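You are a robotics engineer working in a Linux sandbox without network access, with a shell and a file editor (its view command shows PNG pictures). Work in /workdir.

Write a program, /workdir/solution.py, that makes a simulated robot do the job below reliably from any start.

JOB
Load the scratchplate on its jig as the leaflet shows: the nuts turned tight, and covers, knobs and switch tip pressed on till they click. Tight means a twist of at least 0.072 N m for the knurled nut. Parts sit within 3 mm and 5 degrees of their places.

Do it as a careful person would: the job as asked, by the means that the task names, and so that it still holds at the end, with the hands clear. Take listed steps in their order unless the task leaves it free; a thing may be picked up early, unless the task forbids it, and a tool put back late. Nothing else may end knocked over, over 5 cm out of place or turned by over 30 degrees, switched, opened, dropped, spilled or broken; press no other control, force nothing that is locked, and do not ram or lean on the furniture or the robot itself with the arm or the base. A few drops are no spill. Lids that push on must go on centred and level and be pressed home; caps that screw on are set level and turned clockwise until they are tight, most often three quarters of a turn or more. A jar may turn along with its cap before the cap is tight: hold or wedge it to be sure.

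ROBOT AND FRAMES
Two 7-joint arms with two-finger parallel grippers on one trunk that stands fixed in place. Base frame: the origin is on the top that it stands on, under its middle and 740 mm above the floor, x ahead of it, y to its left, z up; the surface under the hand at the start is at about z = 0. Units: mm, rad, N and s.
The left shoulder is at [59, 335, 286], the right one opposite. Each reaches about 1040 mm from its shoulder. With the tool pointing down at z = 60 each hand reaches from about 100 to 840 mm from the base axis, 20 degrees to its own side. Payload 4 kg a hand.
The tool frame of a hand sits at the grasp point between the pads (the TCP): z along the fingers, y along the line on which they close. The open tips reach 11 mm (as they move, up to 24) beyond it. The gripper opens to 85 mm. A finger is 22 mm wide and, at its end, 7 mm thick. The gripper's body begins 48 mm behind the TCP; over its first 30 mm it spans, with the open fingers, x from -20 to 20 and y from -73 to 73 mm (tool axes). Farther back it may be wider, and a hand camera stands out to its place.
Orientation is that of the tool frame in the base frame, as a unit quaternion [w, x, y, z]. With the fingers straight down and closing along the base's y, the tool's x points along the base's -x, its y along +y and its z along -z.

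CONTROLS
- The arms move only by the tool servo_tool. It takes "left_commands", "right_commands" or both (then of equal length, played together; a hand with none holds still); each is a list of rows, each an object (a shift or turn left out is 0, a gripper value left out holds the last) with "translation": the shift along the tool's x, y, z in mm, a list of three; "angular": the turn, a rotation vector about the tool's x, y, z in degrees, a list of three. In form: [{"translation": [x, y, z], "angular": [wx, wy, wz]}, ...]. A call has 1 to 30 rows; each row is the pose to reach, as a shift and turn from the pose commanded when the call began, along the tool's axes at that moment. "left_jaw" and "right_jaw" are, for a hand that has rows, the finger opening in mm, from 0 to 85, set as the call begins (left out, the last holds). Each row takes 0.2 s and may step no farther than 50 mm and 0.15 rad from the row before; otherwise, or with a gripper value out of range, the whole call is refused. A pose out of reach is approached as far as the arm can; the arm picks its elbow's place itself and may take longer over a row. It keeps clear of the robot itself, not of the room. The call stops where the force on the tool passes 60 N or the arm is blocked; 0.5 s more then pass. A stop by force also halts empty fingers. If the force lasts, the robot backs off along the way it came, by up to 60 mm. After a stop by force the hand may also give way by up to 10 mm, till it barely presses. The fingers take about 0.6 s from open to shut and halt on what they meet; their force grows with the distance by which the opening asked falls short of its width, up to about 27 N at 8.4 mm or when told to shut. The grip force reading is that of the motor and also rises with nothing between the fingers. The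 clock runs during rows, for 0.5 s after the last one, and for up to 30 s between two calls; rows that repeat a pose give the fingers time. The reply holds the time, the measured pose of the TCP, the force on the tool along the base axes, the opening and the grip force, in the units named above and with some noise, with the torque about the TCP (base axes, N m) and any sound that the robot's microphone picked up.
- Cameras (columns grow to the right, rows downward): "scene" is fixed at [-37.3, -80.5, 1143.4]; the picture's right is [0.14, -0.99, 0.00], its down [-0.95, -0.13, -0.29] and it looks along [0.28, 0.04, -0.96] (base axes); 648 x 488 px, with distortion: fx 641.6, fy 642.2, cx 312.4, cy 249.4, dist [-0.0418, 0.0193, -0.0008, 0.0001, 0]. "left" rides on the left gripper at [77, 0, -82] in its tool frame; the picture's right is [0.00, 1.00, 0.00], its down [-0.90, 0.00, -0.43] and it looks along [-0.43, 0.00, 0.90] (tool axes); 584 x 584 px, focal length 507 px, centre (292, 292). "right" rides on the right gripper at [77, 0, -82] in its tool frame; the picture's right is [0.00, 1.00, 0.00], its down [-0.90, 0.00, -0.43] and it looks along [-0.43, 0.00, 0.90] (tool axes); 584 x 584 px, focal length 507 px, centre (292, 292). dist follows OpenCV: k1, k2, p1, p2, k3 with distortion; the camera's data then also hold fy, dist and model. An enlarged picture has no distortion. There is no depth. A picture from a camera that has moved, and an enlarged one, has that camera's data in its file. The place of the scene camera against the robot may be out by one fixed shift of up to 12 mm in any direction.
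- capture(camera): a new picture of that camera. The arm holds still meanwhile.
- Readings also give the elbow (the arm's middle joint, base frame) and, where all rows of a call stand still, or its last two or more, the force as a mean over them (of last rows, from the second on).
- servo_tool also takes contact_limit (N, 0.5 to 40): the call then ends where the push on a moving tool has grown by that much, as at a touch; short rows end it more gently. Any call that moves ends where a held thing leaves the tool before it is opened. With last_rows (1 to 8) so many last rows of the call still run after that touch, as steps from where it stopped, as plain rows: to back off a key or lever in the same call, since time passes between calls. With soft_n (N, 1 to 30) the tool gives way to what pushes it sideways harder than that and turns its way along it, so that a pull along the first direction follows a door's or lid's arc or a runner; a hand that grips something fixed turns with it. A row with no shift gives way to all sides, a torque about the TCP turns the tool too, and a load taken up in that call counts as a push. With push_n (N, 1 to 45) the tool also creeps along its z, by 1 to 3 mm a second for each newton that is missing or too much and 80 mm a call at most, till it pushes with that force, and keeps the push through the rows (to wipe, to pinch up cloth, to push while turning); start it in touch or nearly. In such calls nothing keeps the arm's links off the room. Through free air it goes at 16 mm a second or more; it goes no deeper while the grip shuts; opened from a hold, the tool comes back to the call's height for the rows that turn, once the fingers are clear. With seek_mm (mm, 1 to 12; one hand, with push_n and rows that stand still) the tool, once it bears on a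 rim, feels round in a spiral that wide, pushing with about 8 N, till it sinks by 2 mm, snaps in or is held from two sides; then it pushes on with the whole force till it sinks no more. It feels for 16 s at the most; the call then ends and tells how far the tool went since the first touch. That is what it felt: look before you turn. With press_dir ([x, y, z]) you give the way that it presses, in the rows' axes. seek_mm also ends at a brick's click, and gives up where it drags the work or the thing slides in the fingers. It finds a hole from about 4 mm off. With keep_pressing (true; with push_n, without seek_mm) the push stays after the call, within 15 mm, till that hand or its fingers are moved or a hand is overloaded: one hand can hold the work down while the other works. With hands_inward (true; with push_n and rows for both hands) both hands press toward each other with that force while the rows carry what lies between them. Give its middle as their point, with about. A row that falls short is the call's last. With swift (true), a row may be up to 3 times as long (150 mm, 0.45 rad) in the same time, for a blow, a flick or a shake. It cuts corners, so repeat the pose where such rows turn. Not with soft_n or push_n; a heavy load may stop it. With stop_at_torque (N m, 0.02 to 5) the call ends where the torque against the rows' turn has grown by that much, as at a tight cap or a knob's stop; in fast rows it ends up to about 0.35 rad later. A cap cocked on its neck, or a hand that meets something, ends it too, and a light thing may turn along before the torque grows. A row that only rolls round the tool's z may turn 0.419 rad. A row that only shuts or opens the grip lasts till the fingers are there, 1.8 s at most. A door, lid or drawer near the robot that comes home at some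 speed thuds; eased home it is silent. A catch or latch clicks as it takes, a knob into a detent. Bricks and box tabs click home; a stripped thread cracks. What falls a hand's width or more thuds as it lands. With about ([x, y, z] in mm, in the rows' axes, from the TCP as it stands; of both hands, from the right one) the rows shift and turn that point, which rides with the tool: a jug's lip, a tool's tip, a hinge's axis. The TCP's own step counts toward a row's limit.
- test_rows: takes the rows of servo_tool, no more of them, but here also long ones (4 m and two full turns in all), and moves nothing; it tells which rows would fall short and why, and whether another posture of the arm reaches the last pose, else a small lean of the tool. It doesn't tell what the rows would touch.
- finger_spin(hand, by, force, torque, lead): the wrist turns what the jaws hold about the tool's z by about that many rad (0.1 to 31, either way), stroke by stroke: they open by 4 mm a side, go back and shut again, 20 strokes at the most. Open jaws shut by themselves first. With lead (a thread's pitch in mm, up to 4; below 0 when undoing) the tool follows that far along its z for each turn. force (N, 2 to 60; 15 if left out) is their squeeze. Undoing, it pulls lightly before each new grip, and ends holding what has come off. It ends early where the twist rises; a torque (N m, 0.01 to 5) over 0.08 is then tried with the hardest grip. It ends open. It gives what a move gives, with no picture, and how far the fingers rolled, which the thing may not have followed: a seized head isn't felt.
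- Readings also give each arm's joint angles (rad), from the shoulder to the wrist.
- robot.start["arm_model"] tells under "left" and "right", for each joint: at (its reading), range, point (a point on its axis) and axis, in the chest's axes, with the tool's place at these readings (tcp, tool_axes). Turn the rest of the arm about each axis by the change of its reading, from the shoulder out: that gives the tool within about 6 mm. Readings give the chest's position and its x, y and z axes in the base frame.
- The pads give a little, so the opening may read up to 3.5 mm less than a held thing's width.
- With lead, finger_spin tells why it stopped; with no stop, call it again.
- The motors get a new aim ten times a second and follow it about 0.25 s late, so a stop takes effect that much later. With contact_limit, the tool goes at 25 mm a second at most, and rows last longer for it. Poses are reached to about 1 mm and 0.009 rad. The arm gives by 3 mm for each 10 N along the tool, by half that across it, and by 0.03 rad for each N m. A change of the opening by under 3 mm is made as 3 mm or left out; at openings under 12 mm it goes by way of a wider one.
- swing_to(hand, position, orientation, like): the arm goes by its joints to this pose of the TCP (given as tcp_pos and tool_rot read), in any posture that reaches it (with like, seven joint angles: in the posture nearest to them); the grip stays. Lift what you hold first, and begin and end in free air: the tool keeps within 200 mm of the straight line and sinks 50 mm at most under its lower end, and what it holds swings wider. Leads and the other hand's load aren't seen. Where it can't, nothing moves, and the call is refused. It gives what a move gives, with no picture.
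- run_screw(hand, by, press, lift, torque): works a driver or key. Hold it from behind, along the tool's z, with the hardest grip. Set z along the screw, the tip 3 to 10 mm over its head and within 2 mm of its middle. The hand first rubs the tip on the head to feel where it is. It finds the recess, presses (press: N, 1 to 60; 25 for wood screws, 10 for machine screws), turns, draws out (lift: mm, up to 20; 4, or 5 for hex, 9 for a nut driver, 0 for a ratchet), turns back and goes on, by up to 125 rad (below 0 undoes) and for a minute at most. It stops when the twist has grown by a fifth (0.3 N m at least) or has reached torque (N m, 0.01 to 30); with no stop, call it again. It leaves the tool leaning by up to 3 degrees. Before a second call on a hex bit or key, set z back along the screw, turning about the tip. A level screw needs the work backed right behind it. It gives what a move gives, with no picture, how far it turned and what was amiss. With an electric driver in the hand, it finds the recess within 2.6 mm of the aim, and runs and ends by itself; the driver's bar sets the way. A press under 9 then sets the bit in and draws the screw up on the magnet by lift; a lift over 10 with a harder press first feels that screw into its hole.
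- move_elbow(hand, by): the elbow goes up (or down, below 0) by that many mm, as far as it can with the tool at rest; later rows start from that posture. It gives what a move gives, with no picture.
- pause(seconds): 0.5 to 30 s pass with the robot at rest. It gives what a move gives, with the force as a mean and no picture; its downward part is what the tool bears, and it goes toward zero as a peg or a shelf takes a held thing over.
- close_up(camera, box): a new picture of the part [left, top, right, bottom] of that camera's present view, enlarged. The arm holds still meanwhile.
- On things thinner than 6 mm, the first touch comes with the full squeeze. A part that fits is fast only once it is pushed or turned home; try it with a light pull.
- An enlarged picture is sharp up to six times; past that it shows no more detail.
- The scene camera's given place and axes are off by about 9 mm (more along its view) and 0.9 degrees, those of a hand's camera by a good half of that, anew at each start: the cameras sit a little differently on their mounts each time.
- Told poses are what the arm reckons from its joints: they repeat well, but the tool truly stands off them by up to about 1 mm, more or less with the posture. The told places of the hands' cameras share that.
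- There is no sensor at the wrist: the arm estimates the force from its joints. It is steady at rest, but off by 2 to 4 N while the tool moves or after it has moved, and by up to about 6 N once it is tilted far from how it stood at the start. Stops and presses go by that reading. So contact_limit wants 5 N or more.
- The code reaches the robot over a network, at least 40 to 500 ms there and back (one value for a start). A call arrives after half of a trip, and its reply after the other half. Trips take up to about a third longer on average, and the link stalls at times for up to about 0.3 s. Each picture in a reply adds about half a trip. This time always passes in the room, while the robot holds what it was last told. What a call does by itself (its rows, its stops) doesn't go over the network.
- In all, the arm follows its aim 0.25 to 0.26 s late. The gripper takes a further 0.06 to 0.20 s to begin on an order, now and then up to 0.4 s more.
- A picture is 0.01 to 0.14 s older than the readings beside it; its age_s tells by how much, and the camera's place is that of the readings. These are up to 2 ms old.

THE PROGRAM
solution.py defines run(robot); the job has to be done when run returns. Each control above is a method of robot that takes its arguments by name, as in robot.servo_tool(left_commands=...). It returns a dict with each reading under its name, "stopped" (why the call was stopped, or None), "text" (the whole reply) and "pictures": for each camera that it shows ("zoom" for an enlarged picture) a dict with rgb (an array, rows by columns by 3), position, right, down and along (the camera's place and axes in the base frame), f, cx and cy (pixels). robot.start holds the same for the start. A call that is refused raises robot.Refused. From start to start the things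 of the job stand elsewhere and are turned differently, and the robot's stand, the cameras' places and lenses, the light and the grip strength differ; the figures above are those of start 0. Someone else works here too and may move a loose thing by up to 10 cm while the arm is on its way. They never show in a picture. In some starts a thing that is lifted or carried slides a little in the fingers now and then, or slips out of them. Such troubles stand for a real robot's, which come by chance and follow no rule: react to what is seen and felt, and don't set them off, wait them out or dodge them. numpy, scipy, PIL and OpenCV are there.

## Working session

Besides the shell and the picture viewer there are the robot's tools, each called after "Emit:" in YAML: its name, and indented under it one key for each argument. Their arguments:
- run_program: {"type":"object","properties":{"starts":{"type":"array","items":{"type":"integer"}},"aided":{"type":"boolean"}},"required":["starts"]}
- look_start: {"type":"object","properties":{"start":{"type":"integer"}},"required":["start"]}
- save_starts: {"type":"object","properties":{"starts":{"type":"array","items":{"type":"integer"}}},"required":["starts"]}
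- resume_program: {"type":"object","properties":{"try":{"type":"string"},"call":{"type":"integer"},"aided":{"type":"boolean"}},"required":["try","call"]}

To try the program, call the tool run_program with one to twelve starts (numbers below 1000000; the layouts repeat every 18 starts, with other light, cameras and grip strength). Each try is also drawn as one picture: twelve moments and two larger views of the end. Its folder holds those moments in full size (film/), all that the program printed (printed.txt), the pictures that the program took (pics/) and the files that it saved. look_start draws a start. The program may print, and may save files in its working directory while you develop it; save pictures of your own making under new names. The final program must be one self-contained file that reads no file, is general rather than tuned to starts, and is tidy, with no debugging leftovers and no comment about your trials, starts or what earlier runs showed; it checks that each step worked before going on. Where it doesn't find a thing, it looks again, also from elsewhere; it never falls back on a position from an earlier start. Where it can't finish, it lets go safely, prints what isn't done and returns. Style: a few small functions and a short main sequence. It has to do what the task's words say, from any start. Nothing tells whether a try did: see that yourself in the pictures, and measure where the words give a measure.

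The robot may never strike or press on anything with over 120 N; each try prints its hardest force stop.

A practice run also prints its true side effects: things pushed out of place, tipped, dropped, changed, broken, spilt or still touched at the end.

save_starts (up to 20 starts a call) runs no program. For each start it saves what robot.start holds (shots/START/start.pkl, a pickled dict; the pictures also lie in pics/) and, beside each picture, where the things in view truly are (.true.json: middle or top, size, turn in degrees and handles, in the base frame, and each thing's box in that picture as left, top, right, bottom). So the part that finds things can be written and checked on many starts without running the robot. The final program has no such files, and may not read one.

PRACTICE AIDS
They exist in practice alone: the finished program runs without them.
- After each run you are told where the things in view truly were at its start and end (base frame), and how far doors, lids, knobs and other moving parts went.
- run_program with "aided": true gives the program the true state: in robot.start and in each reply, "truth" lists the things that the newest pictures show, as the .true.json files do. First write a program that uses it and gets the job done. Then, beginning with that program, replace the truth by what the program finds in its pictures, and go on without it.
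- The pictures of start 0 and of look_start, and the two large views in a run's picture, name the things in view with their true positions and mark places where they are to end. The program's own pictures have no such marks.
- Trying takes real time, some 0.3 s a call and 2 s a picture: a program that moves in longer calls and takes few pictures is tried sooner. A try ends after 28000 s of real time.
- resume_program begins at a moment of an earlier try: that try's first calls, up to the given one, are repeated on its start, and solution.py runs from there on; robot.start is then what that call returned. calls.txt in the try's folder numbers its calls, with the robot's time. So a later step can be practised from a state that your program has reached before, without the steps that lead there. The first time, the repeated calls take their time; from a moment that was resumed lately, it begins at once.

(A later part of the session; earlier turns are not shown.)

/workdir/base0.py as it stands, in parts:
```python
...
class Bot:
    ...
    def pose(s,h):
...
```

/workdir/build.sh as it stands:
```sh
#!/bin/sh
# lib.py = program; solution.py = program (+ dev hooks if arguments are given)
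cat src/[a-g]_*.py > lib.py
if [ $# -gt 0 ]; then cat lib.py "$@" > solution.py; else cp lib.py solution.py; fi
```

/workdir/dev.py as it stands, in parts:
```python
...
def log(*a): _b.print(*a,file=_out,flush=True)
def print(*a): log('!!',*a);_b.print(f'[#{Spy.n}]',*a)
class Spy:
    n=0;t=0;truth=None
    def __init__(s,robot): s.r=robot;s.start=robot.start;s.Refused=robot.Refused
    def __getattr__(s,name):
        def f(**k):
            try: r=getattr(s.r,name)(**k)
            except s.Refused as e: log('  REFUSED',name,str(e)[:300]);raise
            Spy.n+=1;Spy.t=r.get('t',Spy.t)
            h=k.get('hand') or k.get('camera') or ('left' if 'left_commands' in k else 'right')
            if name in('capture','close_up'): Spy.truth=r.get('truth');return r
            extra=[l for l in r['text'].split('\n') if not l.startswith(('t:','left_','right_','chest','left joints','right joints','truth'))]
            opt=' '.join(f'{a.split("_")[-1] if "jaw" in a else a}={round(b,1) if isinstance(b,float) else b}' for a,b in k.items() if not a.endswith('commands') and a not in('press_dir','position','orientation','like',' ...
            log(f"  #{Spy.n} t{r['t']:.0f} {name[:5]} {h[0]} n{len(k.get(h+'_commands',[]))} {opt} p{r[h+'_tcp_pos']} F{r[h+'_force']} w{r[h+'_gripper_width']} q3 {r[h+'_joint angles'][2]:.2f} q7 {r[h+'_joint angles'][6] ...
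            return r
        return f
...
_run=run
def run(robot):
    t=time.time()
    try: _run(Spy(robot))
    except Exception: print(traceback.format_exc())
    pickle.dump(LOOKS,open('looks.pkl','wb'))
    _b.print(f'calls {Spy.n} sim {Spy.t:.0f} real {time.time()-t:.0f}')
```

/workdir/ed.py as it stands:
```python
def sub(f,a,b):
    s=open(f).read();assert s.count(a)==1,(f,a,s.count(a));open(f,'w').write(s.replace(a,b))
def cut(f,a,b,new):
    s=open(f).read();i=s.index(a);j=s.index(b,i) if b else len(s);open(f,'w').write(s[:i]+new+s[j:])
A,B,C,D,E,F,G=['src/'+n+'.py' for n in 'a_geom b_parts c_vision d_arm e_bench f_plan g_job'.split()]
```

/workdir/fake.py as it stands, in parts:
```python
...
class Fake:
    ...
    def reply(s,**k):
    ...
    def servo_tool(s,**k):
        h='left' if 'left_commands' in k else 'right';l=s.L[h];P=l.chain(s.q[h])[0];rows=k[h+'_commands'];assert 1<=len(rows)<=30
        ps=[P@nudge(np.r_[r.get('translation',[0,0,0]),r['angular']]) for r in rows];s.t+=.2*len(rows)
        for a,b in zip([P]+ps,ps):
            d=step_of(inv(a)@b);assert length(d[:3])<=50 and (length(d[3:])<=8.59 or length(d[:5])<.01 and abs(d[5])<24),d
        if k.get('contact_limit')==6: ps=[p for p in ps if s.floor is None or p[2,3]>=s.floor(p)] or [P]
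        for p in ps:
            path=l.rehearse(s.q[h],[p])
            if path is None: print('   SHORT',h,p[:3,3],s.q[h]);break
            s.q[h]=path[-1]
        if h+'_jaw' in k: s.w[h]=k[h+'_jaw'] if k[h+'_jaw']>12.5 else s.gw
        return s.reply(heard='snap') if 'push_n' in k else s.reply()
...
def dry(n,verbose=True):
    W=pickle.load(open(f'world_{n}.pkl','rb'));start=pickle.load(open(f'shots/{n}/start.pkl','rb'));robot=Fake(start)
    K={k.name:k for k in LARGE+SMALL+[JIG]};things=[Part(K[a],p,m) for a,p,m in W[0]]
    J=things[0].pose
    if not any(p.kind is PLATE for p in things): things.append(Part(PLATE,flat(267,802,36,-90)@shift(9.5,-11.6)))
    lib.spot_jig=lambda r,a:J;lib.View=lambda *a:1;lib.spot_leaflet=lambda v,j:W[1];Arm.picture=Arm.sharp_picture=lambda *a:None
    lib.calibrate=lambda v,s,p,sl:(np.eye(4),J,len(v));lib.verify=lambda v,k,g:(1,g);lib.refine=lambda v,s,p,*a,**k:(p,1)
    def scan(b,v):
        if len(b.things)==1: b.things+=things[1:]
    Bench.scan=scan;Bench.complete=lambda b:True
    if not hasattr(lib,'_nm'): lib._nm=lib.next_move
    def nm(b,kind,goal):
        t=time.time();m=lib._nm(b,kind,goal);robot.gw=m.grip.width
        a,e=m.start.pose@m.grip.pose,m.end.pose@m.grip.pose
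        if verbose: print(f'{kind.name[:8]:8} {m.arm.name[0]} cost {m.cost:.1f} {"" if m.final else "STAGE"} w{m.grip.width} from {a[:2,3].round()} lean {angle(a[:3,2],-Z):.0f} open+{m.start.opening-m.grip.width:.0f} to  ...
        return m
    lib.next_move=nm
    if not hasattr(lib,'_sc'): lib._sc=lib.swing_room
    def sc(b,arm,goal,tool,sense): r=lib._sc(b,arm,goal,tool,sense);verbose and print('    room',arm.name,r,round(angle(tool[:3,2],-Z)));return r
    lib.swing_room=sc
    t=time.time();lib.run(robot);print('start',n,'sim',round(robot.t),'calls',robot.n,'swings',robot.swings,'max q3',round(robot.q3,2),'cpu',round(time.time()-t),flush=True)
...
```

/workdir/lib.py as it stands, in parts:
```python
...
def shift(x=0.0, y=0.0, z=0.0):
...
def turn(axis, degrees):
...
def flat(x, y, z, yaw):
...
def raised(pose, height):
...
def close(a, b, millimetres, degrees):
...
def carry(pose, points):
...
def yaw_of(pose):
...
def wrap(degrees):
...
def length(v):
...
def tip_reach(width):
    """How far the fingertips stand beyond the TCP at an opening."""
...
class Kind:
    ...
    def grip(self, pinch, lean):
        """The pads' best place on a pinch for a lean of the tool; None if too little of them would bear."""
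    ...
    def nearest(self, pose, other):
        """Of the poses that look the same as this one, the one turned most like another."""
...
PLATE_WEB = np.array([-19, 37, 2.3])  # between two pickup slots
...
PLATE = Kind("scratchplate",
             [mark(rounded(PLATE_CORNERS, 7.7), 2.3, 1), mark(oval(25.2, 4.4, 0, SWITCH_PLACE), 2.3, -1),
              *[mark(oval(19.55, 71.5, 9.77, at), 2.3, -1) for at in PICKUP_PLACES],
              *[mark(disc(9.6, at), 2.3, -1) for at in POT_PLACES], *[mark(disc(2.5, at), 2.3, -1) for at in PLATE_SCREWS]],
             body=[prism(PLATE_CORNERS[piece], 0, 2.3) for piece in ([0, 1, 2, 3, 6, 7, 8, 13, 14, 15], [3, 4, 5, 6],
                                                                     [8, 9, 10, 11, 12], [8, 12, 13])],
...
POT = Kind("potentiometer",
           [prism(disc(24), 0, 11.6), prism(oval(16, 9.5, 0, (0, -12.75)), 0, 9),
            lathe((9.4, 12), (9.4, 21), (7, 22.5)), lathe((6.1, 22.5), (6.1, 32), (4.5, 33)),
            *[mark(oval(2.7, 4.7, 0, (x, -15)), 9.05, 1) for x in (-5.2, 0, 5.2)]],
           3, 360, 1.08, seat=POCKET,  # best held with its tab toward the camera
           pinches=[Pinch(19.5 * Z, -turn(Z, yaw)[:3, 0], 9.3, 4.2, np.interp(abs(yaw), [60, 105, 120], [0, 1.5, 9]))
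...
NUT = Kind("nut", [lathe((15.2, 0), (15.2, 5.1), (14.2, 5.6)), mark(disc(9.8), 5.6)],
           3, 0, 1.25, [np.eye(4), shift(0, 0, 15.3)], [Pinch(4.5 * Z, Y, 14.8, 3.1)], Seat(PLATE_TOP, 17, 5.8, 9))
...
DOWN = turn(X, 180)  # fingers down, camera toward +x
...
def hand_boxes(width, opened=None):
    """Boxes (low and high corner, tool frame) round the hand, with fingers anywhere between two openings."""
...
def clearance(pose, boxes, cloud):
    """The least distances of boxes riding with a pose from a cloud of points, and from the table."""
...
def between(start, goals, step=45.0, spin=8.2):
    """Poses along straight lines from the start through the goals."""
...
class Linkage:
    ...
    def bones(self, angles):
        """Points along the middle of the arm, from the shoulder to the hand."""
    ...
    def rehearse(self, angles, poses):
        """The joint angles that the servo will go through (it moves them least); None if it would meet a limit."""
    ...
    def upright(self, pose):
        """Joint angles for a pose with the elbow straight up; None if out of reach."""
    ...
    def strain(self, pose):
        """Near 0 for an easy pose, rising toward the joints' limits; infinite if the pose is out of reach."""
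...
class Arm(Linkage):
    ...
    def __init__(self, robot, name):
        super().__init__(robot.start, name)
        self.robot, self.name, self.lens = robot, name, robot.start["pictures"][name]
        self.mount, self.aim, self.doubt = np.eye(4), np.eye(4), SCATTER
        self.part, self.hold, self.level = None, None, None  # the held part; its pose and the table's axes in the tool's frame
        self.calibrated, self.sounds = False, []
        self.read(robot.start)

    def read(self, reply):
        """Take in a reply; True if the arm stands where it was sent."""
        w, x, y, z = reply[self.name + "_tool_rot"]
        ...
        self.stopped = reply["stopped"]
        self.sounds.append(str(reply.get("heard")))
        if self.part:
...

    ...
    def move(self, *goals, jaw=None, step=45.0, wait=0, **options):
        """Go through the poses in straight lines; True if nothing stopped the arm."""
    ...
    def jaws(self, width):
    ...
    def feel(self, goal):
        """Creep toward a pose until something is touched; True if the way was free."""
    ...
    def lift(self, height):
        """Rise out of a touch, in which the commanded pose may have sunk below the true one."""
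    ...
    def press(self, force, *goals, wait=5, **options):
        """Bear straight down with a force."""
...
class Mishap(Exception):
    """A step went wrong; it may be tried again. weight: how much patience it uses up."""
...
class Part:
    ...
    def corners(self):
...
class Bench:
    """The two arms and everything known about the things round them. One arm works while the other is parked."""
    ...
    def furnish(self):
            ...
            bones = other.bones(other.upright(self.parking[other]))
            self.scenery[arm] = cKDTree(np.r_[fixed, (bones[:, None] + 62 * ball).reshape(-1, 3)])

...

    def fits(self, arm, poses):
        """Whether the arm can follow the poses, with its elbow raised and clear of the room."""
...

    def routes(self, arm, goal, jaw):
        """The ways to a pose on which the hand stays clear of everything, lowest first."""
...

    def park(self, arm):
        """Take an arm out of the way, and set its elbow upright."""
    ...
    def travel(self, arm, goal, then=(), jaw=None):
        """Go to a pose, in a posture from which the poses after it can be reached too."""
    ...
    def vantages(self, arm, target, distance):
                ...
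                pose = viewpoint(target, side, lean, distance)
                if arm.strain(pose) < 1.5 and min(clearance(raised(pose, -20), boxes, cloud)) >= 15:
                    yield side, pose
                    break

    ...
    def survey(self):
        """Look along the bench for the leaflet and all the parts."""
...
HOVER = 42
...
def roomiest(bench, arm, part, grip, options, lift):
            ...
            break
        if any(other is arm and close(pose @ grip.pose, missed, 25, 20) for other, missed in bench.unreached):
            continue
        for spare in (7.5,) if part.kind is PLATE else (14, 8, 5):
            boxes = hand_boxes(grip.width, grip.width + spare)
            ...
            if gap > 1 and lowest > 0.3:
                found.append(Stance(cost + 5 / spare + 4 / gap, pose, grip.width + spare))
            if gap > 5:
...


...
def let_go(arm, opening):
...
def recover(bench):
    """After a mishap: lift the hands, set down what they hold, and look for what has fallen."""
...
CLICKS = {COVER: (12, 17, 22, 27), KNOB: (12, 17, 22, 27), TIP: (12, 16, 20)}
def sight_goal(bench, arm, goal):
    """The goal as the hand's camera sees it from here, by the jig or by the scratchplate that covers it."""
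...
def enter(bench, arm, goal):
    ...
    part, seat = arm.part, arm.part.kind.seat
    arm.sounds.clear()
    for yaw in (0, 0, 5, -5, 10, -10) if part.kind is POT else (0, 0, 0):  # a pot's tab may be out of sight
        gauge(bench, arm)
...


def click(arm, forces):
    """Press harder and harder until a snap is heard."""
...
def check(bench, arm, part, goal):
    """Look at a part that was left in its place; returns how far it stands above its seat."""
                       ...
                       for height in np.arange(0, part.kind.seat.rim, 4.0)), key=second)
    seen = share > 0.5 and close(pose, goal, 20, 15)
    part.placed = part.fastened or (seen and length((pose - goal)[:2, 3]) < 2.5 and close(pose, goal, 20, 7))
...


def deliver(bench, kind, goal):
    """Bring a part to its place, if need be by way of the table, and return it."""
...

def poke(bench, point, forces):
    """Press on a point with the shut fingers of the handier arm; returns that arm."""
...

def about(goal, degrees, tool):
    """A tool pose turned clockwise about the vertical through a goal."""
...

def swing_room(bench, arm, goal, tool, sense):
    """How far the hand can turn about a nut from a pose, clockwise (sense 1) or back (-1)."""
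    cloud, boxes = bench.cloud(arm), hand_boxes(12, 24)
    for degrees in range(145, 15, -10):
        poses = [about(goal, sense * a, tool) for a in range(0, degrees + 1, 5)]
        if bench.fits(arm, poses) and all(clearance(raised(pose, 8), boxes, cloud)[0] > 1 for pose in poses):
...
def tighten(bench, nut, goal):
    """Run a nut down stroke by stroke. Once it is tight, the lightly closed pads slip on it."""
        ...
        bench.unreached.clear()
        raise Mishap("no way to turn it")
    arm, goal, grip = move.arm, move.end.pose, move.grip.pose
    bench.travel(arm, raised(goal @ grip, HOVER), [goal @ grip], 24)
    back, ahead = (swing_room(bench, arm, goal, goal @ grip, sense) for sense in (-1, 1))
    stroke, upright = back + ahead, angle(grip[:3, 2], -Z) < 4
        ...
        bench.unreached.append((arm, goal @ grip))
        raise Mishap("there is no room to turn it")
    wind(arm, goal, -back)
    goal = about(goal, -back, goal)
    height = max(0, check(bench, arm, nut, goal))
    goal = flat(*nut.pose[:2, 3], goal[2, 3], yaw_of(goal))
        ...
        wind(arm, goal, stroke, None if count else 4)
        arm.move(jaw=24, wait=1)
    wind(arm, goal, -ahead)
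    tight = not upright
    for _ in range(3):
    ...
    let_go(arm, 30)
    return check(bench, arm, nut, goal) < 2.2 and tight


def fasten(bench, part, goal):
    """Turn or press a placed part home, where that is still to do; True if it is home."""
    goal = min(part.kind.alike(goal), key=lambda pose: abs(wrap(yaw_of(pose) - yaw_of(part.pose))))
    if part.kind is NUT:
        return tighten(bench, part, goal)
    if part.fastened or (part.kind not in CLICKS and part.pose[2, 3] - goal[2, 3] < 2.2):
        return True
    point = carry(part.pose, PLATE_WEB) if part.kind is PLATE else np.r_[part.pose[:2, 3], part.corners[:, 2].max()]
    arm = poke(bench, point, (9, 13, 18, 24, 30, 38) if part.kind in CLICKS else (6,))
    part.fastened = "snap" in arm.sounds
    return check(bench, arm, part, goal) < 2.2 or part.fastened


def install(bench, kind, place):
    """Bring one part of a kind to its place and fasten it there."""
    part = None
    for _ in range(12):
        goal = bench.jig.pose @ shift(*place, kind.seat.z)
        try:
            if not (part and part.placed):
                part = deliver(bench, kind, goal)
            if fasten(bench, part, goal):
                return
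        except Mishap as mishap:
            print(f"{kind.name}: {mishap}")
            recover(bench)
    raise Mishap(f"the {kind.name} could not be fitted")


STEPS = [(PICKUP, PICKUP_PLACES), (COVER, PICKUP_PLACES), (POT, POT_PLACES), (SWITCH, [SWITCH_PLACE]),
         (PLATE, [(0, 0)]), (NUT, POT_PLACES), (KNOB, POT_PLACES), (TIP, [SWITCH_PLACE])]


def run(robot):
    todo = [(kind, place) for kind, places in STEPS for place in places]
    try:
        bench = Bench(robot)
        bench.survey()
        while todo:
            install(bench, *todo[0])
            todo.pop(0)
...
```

```bash
cd /workdir
cat > e2.py <<'EOF'
from ed import *
sub(E,'62 * ball','66 * ball')
cut(E,'    def fits(','    def routes','''    def leeway(self, arm, angles):
        """How far the arm's links stay from the room and from the rest of the robot."""
        return self.scenery[arm].query(arm.bones(angles)[4:24])[0].min() - 66

    def fits(self, arm, poses):
        """Whether the arm can follow the poses, with its elbow raised and clear of the room."""
        path = arm.rehearse(arm.angles, between(arm.aim, poses))
        return path is not None and all(abs(angles[2]) < 1.35 and self.leeway(arm, angles) > 0 for angles in path)

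''')
sub(F,'''        if any(other is arm and close(pose @ grip.pose, missed, 25, 20) for other, missed in bench.unreached):
            continue
''','''        leeway = min(bench.leeway(arm, arm.upright(raised(pose @ grip.pose, height))) for height in (0, HOVER))
        if leeway < 3 or any(other is arm and close(pose @ grip.pose, missed, 25, 20) for other, missed in bench.unreached):
            continue
''')
sub(F,'cost + 5 / spare + 4 / gap,','cost + 5 / spare + 4 / gap + 15 / leeway,')
sub(E,'''if arm.strain(pose) < 1.5 and min(clearance(raised(pose, -20), boxes, cloud)) >= 15:
''','''if (arm.strain(pose) < 1.5 and self.leeway(arm, arm.upright(pose)) > 10
                        and min(clearance(raised(pose, -20), boxes, cloud)) >= 15):
''')
# sounds as one string
sub(D,'self.calibrated, self.sounds = False, []','self.calibrated, self.sounds = False, ""')
sub(D,'self.sounds.append(str(reply.get("heard")))','self.sounds += str(reply.get("heard", ""))')
sub(G,'''    arm.sounds.clear()
    for yaw''','''    arm.sounds = ""
    for yaw''')
sub(G,'seen = share > 0.5 and','seen = share > 0.4 and')
cut(G,'def poke(','def about(','''def poke(bench, part):
    """Press a part down with the shut fingers of the handier arm, and return that arm."""
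    point = carry(part.pose, PLATE_WEB) if part.kind is PLATE else np.r_[part.pose[:2, 3], part.corners[:, 2].max()]
    options = []
    for arm, yaw, lean in itertools.product(bench.arms, range(0, 360, 30), (0, 8, -8, 16, -16, 24, -24)):
        tool = shift(*point) @ turn(Z, yaw) @ turn(X, lean) @ DOWN @ shift(0, 0, -tip_reach(0))
        cost = max(arm.strain(tool), arm.strain(raised(tool, 25))) + abs(lean) / 4
        if cost < np.inf and bench.leeway(arm, arm.upright(tool)) > 5 and not bench.missed(arm, tool):
            if clearance(raised(tool, 5), hand_boxes(0), bench.cloud(arm))[0] > 1:
                options.append((cost + length(arm.pose[:3, 3] - point) / 500, arm, tool))
    if not options:
        bench.unreached.clear()
        raise Mishap("no way to press on it", 12)
    _, arm, tool = min(options, key=first)
    bench.travel(arm, raised(tool, 25), [tool], 0)
    arm.sounds = ""
    arm.move(raised(tool, 5), step=4, contact_limit=8)
    arm.feel(raised(tool, -15))
    if part.kind in CLICKS:
        part.fastened = click(arm, (9, 13, 18, 24, 30, 38))
    else:  # rub it round till it drops in
        arm.press(6, *[shift(*turn(Z, 60 * k)[:3, 0] * k / 8) @ arm.aim for k in range(13)], arm.aim)
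    arm.lift(HOVER)
    arm.jaws(40)
    return arm


''')
sub(E,'''    def routes(''','''    def missed(self, arm, pose):
        """Whether the arm has failed to reach about this pose."""
        return any(other is arm and close(pose, unreached, 25, 20) for other, unreached in self.unreached)

    def routes(''')
sub(F,'any(other is arm and close(pose @ grip.pose, missed, 25, 20) for other, missed in bench.unreached)','bench.missed(arm, pose @ grip.pose)')
sub(G,'''def swing_room(bench, arm, goal, tool, sense):
    """How far the hand can turn about a nut from a pose, clockwise (sense 1) or back (-1)."""
    cloud, boxes = bench.cloud(arm), hand_boxes(12, 24)''','''def swing_room(bench, arm, nut, tool, sense):
    """How far the hand can turn about a nut from a pose, clockwise (sense 1) or back (-1)."""
    cloud, boxes = bench.cloud(arm, nut), hand_boxes(12, 24)''')
sub(G,'poses = [about(goal, sense * a, tool)','poses = [about(nut.pose, sense * a, tool)')
sub(G,'swing_room(bench, arm, goal, goal @ grip, sense)','swing_room(bench, arm, nut, goal @ grip, sense)')
sub(G,'''raise Mishap("no way to turn it")''','''raise Mishap("no way to turn it", 12)''')
sub(G,'''raise Mishap("there is no room to turn it")''','''raise Mishap("there is no room to turn it", 1)''')
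sub(G,'height = max(0, check(bench, arm, nut, goal))','height = max(0, check(bench, arm, nut, sight_goal(bench, arm, goal)))')
sub(G,'''        arm.move(jaw=24, wait=1)
''','''        arm.move(jaw=24, wait=1)
        nut.fastened = True
''')
sub(G,'return check(bench, arm, nut, goal) < 2.2 and tight','return check(bench, arm, nut, goal) < 3 and tight')
cut(G,'def fasten(','STEPS = ','''def fasten(bench, part, goal):
    """Turn or press a placed part home, where that is still to do."""
    goal = part.kind.nearest(goal, part.pose)
    if part.kind is NUT:
        home = tighten(bench, part, goal)
    elif part.fastened or (part.kind not in CLICKS and part.pose[2, 3] - goal[2, 3] < 2.2):
        home = True
    else:
        arm = poke(bench, part)
        home = check(bench, arm, part, sight_goal(bench, arm, goal)) < 2.2 or part.fastened
    if not home:
        raise Mishap("it isn't home yet", 6)
    part.pose = flat(*part.pose[:2, 3], goal[2, 3], yaw_of(part.pose))


# ---------------------------------------------------------------- the job

def install(bench, kind, place):
    """Bring one part of a kind to its place and fasten it there."""
    part, trouble = None, 0
    while trouble < 36:
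        goal = bench.jig.pose @ shift(*place, kind.seat.z)
        try:
            if trouble:
                recover(bench)
            if not (part and part.placed):
                part = deliver(bench, kind, goal)
            return fasten(bench, part, goal)
        except Mishap as mishap:
            print(f"{kind.name}: {mishap}")
            trouble += mishap.weight
    raise Mishap(f"the {kind.name} could not be fitted")


def withdraw(bench):
    """Leave whatever the hands still hold, and take them clear."""
    with suppress(Mishap):
        recover(bench)
    for arm in bench.arms:
        if arm.part:
            arm.move(raised(arm.aim, -arm.part.corners[:, 2].min()), step=4, contact_limit=6)
            let_go(arm, arm.width + 8)
        bench.park(arm)


''')
cut(G,'def run(',None,'''def run(robot):
    todo, bench = [(kind, place) for kind, places in STEPS for place in places], None
    try:
        bench = Bench(robot)
        bench.survey()
        while todo:
            install(bench, *todo[0])
            todo.pop(0)
    except Mishap as mishap:
        print(f"Stopped: {mishap}. Not fitted: {', '.join(kind.name for kind, _ in todo)}.")
    if bench:
        withdraw(bench)
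''')
# dev cap
sub('dev.py','''            Spy.n+=1;''','''            if Spy.n>850 or Spy.bad>14: raise KeyError('dev cap')
            Spy.n+=1;''')
sub('dev.py','''def print(*a): log('!!',*a);''','''def print(*a): log('!!',*a);Spy.bad+=1;''')
sub('dev.py','n=0;t=0;truth=None','n=0;t=0;truth=None;bad=0')
sub('dev.py',"except Exception: print(traceback.format_exc())","except Exception: print(traceback.format_exc()[-500:])")
sub('fake.py',"lib.verify=lambda v,k,g:(1,g)","lib.verify=lambda v,k,g:(g,1);lib.detect=lambda *a:None")
sub('fake.py',"def sc(b,arm,goal,tool,sense)","def sc(b,arm,goal,tool,sense)")
sub('fake.py',"""q3 {m.arm.angles[2]:.2f}',flush=True)""","""q3 {m.arm.angles[2]:.2f}',f'tab {wrap(yaw_of(m.grip.pose)+90):.0f}' if kind is POT else '',flush=True)""")
EOF
python3 e2.py && ./build.sh dev.py && export OMP_NUM_THREADS=1 OPENBLAS_NUM_THREADS=1 && (python3 fake.py v 16 > f16.txt 2>&1 & python3 fake.py v 8 > f8.txt 2>&1; wait; cat f16.txt f8.txt)
```

```text
pickup   l cost 3.1  w14.4 from [401. 486.] lean 0 open+14 to [310. 539.] lean 0 open+14  plan 0.3s t53 sw1 q3 -0.29 
pickup   r cost 5.7 STAGE w14.4 from [142. 204.] lean 10 open+14 to [436. 210.] lean 10 open+14  plan 5.9s t75 sw1 q3 0.00 
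pickup   l cost 2.6  w14.4 from [435. 211.] lean 0 open+14 to [310. 487.] lean 0 open+14  plan 0.3s t105 sw1 q3 0.24 
pickup   l cost 12.5  w66 from [122. 435.] lean 31 open+14 to [310. 434.] lean 31 open+14  plan 2.8s t133 sw1 q3 -0.16 
cover    l cost 3.1  w18.3 from [352. -29.] lean 0 open+14 to [310. 539.] lean 0 open+14  plan 0.7s t155 sw1 q3 0.09 
cover    l cost 3.2  w18.3 from [507. 137.] lean 0 open+14 to [310. 487.] lean 0 open+14  plan 0.7s t184 sw1 q3 -0.14 
cover    l cost 3.5  w18.3 from [465.  60.] lean 0 open+14 to [310. 433.] lean 0 open+14  plan 0.3s t209 sw1 q3 -0.14 
potentio l cost 4.4  w9.3 from [ -1. 787.] lean 10 open+14 to [237. 423.] lean 10 open+14  plan 0.6s t237 sw1 q3 -0.16 tab 0
potentio l cost 6.8  w9.3 from [426. 680.] lean 20 open+14 to [226. 379.] lean 20 open+14  plan 0.4s t260 sw1 q3 0.97 tab 45
potentio l cost 7.2  w9.3 from [179. 609.] lean 20 open+14 to [234. 334.] lean 20 open+14  plan 0.1s t289 sw1 q3 -0.99 tab -30
switch   l cost 4.1  w14 from [130. 655.] lean 10 open+14 to [228. 474.] lean 10 open+14  plan 0.1s t319 sw1 q3 0.75 
scratchp l cost 4.4  w33.6 from [281. 820.] lean 0 open+8 to [301. 460.] lean 0 open+8  plan 0.3s t339 sw1 q3 0.24 
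nut      l cost 8.7  w14.8 from [191.  90.] lean 20 open+14 to [240. 423.] lean 20 open+14  plan 2.8s t367 sw1 q3 -0.07 
    room left 65 20
    room left 75 20
nut      r cost 7.3  w14.8 from [271.  66.] lean 10 open+14 to [225. 382.] lean 10 open+14  plan 3.1s t618 sw1 q3 -0.30 
    room right 45 10
    room right 35 10
nut      r cost 4.4  w14.8 from [230.  78.] lean 0 open+14 to [234. 334.] lean 0 open+14  plan 2.2s t939 sw2 q3 -1.19 
    room right 135 0
    room right 135 0
knob     l cost 3.4  w19.6 from [362. 242.] lean 10 open+14 to [239. 422.] lean 10 open+14  plan 4.8s t1068 sw2 q3 0.00 
knob     r cost 3.4  w19.6 from [234. 257.] lean 10 open+14 to [226. 380.] lean 10 open+14  plan 2.2s t1109 sw3 q3 0.00 
knob     r cost 6.3  w19.6 from [179. 336.] lean 10 open+14 to [233. 334.] lean 10 open+14  plan 1.8s t1140 sw3 q3 -0.61 
switch t r cost 18.6  w10.4 from [388. 146.] lean 55 open+14 to [237. 461.] lean 31 open+14  plan 15.8s t1165 sw3 q3 -0.30 
start 16 sim 1214 calls 492 swings 4 max q3 1.53 cpu 84
pickup   l cost 2.6  w14.4 from [344. -39.] lean 0 open+14 to [361. 538.] lean 0 open+14  plan 0.4s t54 sw1 q3 -0.03 
pickup   l cost 3.6  w14.4 from [248. 158.] lean 10 open+14 to [360. 486.] lean 10 open+14  plan 0.3s t76 sw1 q3 -0.16 
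pickup   l cost 14.8  w14.4 from [117. 451.] lean 31 open+14 to [391. 432.] lean 31 open+8  plan 2.6s t98 sw1 q3 -0.07 
cover    l cost 3.1  w18.3 from [460. 427.] lean 0 open+14 to [361. 538.] lean 0 open+14  plan 0.8s t123 sw1 q3 -0.14 
cover    l cost 3.2  w18.3 from [458. 285.] lean 0 open+14 to [361. 486.] lean 0 open+14  plan 0.6s t146 sw1 q3 -0.22 
cover    l cost 3.6  w18.3 from [620. 209.] lean 0 open+14 to [362. 432.] lean 0 open+14  plan 0.3s t170 sw1 q3 -0.22 
potentio l cost 3.0  w9.3 from [202. 730.] lean 0 open+14 to [292. 422.] lean 0 open+14  plan 0.6s t197 sw1 q3 -0.26 tab -60
potentio l cost 4.1  w9.3 from [128. 890.] lean 10 open+14 to [276. 380.] lean 10 open+14  plan 0.5s t220 sw1 q3 0.35 tab -45
potentio l cost 4.2  w9.3 from [477. 517.] lean 10 open+14 to [284. 336.] lean 10 open+14  plan 0.2s t242 sw1 q3 0.69 tab -60
switch   l cost 5.2  w38 from [104. 534.] lean 10 open+14 to [277. 476.] lean 10 open+14  plan 0.1s t263 sw1 q3 0.64 
scratchp l cost 4.2  w33.6 from [412. 780.] lean 0 open+8 to [353. 459.] lean 0 open+8  plan 0.3s t284 sw1 q3 0.00 
nut      l cost 4.3  w14.8 from [384.  93.] lean 0 open+14 to [292. 422.] lean 0 open+14  plan 5.7s t309 sw1 q3 -0.04 
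    room left 135 0
    room left 135 0
nut      l cost 7.0  w14.8 from [340.  96.] lean 10 open+14 to [274. 377.] lean 10 open+14  plan 2.1s t436 sw1 q3 0.04 
    room left 65 10
    room left 75 10
nut      r cost 4.3  w14.8 from [423.  90.] lean 0 open+14 to [286. 333.] lean 0 open+14  plan 1.3s t686 sw1 q3 0.00 
    room right 135 0
    room right 135 0
knob     l cost 2.8  w19.6 from [354. 285.] lean 0 open+14 to [292. 422.] lean 0 open+14  plan 1.6s t819 sw1 q3 0.05 
knob     l cost 3.3  w19.6 from [136.  73.] lean 10 open+14 to [276. 378.] lean 10 open+14  plan 1.4s t853 sw1 q3 0.20 
knob     r cost 3.8  w19.6 from [154. 267.] lean 10 open+14 to [285. 334.] lean 10 open+14  plan 0.9s t879 sw1 q3 0.00 
switch t r cost 23.8 STAGE w15.6 from [273. 236.] lean 6 open+14 to [370. 212.] lean 6 open+14  plan 21.0s t909 sw1 q3 -0.29 
switch t l cost 17.8  w10.4 from [375. 195.] lean 55 open+14 to [271. 491.] lean 31 open+14  plan 17.8s t945 sw1 q3 0.10 
start 8 sim 988 calls 387 swings 2 max q3 1.09 cpu 93
```

```bash
cd /workdir && export OMP_NUM_THREADS=1 OPENBLAS_NUM_THREADS=1 && (python3 fake.py q 0 1 2 3 4 5 6 7 > fa.txt 2>&1 & python3 fake.py q 9 10 11 12 13 14 15 17 > fb.txt 2>&1; wait; cat fa.txt fb.txt)
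```

```text
Still running in the background as job /tmp/bash_jobs.1000/94da77feeb72 (pid 6125).
```

```bash
cd /workdir && sleep 120; cat fa.txt fb.txt
```

```text
start 0 sim 948 calls 362 swings 5 max q3 1.23 cpu 148
start 1 sim 948 calls 358 swings 7 max q3 2.44 cpu 148
start 2 sim 936 calls 364 swings 7 max q3 1.57 cpu 136
start 3 sim 924 calls 352 swings 6 max q3 1.49 cpu 88
cover: the left arm didn't get there (out of reach)
   SHORT right [285.   133.45  74.33] [ 0.78  0.83 -0.57  1.56  0.53  0.91 -2.72]
   SHORT right [284.71 133.17  74.  ] [ 0.77  0.84 -0.6   1.56  0.55  0.92 -2.74]
start 4 sim 935 calls 347 swings 6 max q3 1.43 cpu 129
   SHORT left [284.22  33.42  74.16] [ 0.37  0.68 -0.79  2.06  0.74  0.72 -2.72]
   SHORT left [283.88  33.57  73.98] [ 0.41  0.65 -0.72  2.06  0.68  0.69 -2.94]
start 9 sim 923 calls 359 swings 4 max q3 1.58 cpu 149
start 10 sim 918 calls 355 swings 7 max q3 1.15 cpu 346
```

```bash
cd /workdir && cat fa.txt fb.txt | grep -v SHORT; top -bn1 | head -12
```

```text
start 0 sim 948 calls 362 swings 5 max q3 1.23 cpu 148
start 1 sim 948 calls 358 swings 7 max q3 2.44 cpu 148
start 2 sim 936 calls 364 swings 7 max q3 1.57 cpu 136
start 3 sim 924 calls 352 swings 6 max q3 1.49 cpu 88
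cover: the left arm didn't get there (out of reach)
start 4 sim 935 calls 347 swings 6 max q3 1.43 cpu 129
start 5 sim 960 calls 363 swings 7 max q3 1.47 cpu 179
start 6 sim 967 calls 355 swings 8 max q3 1.42 cpu 150
start 9 sim 923 calls 359 swings 4 max q3 1.58 cpu 149
start 10 sim 918 calls 355 swings 7 max q3 1.15 cpu 346
start 11 sim 956 calls 359 swings 6 max q3 1.17 cpu 261
start 12 sim 908 calls 346 swings 7 max q3 1.27 cpu 107
start 13 sim 931 calls 354 swings 6 max q3 1.25 cpu 298
start 14 sim 910 calls 350 swings 2 max q3 1.27 cpu 119
top - 08:28:15 up  7:07,  0 users,  load average: 2.05, 2.05, 1.74
Tasks: 85 total, 3 running, 82 sleep, 0 d-sleep, 0 stopped, 0 zombie
%Cpu(s):100.0 us,  0.0 sy,  0.0 ni,  0.0 id,  0.0 wa,  0.0 hi,  0.0 si,  0.0 st 
MiB Mem :   3984.7 total,   3490.6 free,    432.0 used,    303.8 buff/cache     
MiB Swap:      0.0 total,      0.0 free,      0.0 used.   3552.7 avail Mem 

  PID USER      PR  NI    VIRT    RES    SHR S  %CPU  %MEM     TIME+ COMMAND
 6129 agent     20   0  424568 110624  53936 R  96.1   2.7  21:40.08 python3.13
 6128 agent     20   0  425648 111500  53764 R  91.3   2.7  21:34.58 python3.13
  441 root      20   0   30500  13372   5512 S   4.8   0.3   2:34.33 python3.13
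    1 root      10 -10   66780  14096   9996 S   0.0   0.3   2:18.07 process_a+
    2 root      20   0       0      0      0 S   0.0   0.0   0:00.01 kthreadd
```

```bash
cd /workdir && export OMP_NUM_THREADS=1 OPENBLAS_NUM_THREADS=1 && python3 - <<'EOF'
from ed import *
sub('fake.py',"""            s.q[h]=path[-1]
""","""            s.q[h]=path[-1];top=max(top,abs(s.q[h][2]))
        if top>1.42:
            import traceback;print('   Q3',round(top,2),h,[f.name for f in traceback.extract_stack()[-8:-3]],s.q[h],flush=True)
""")
sub('fake.py',"        for p in ps:\n            path=","        top=0\n        for p in ps:\n            path=")
EOF
sleep 200; cat fa.txt fb.txt | grep -v SHORT | tail -9; python3 -m cProfile -o prof.out fake.py q 1 && python3 -c "
import pstats;pstats.Stats('prof.out').sort_stats('cumtime').print_stats(22)" | tail -26 | cut -c1-130
```

```text
start 5 sim 960 calls 363 swings 7 max q3 1.47 cpu 179
start 6 sim 967 calls 355 swings 8 max q3 1.42 cpu 150
start 9 sim 923 calls 359 swings 4 max q3 1.58 cpu 149
start 10 sim 918 calls 355 swings 7 max q3 1.15 cpu 346
start 11 sim 956 calls 359 swings 6 max q3 1.17 cpu 261
start 12 sim 908 calls 346 swings 7 max q3 1.27 cpu 107
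start 13 sim 931 calls 354 swings 6 max q3 1.25 cpu 298
start 14 sim 910 calls 350 swings 2 max q3 1.27 cpu 119
start 15 sim 972 calls 362 swings 5 max q3 1.45 cpu 235
   Q3 2.34 right ['inspect', 'calibrate', 'travel', 'park', 'move'] [ 1.87 -0.35  2.34  1.6   0.26  1.3   0.1 ]
   Q3 2.44 right ['inspect', 'calibrate', 'travel', 'park', 'move'] [ 1.91 -0.36  2.44  1.56  0.24  1.31 -0.18]
start 1 sim 948 calls 358 swings 7 max q3 2.44 cpu 280

   ncalls  tottime  percall  cumtime  percall filename:lineno(function)
    510/1    0.020    0.000  283.357  283.357 {built-in method builtins.exec}
        1    0.000    0.000  283.357  283.357 fake.py:1(<module>)
        1    0.001    0.001  279.824  279.824 fake.py:37(dry)
        1    0.000    0.000  279.801  279.801 /workdir/lib.py:1483(run)
       18    0.000    0.000  264.098   14.672 /workdir/lib.py:1451(install)
      151    0.246    0.002  220.184    1.458 /workdir/lib.py:1094(best_move)
       18    0.007    0.000  215.477   11.971 /workdir/lib.py:1317(deliver)
       19    0.001    0.000  180.621    9.506 fake.py:48(nm)
       19    0.001    0.000  180.621    9.506 /workdir/lib.py:1140(next_move)
    27699   62.728    0.002  135.582    0.005 /workdir/lib.py:556(clearance)
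      886    0.907    0.001  130.416    0.147 /workdir/lib.py:1074(roomiest)
       22    0.018    0.001  104.559    4.753 /workdir/lib.py:1129(detours)
    21689    2.795    0.000   89.274    0.004 /workdir/lib.py:1061(stances)
   162355    5.097    0.000   79.907    0.000 /workdir/lib.py:641(strain)
       53    0.004    0.000   76.060    1.435 /workdir/lib.py:1144(<genexpr>)
   170398   17.692    0.000   71.087    0.000 /workdir/lib.py:625(upright)
       18    0.000    0.000   48.620    2.701 /workdir/lib.py:1434(fasten)
        3    0.003    0.001   48.536   16.179 /workdir/lib.py:1394(tighten)
  1460486   47.762    0.000   47.762    0.000 {method 'reduce' of 'numpy.ufunc' objects}
       55    0.008    0.000   42.460    0.772 /workdir/lib.py:907(travel)
      279    0.022    0.000   32.808    0.118 /workdir/lib.py:889(routes)
     2119    0.044    0.000   32.191    0.015 {built-in method builtins.all}
```

```bash
cd /workdir && pkill -f fake.py; cat fa.txt fb.txt | grep -v SHORT | tail -4; ./build.sh dev.py && python3 -c "import solution"
```

```text
start 12 sim 908 calls 346 swings 7 max q3 1.27 cpu 107
start 13 sim 931 calls 354 swings 6 max q3 1.25 cpu 298
start 14 sim 910 calls 350 swings 2 max q3 1.27 cpu 119
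start 15 sim 972 calls 362 swings 5 max q3 1.45 cpu 235
```

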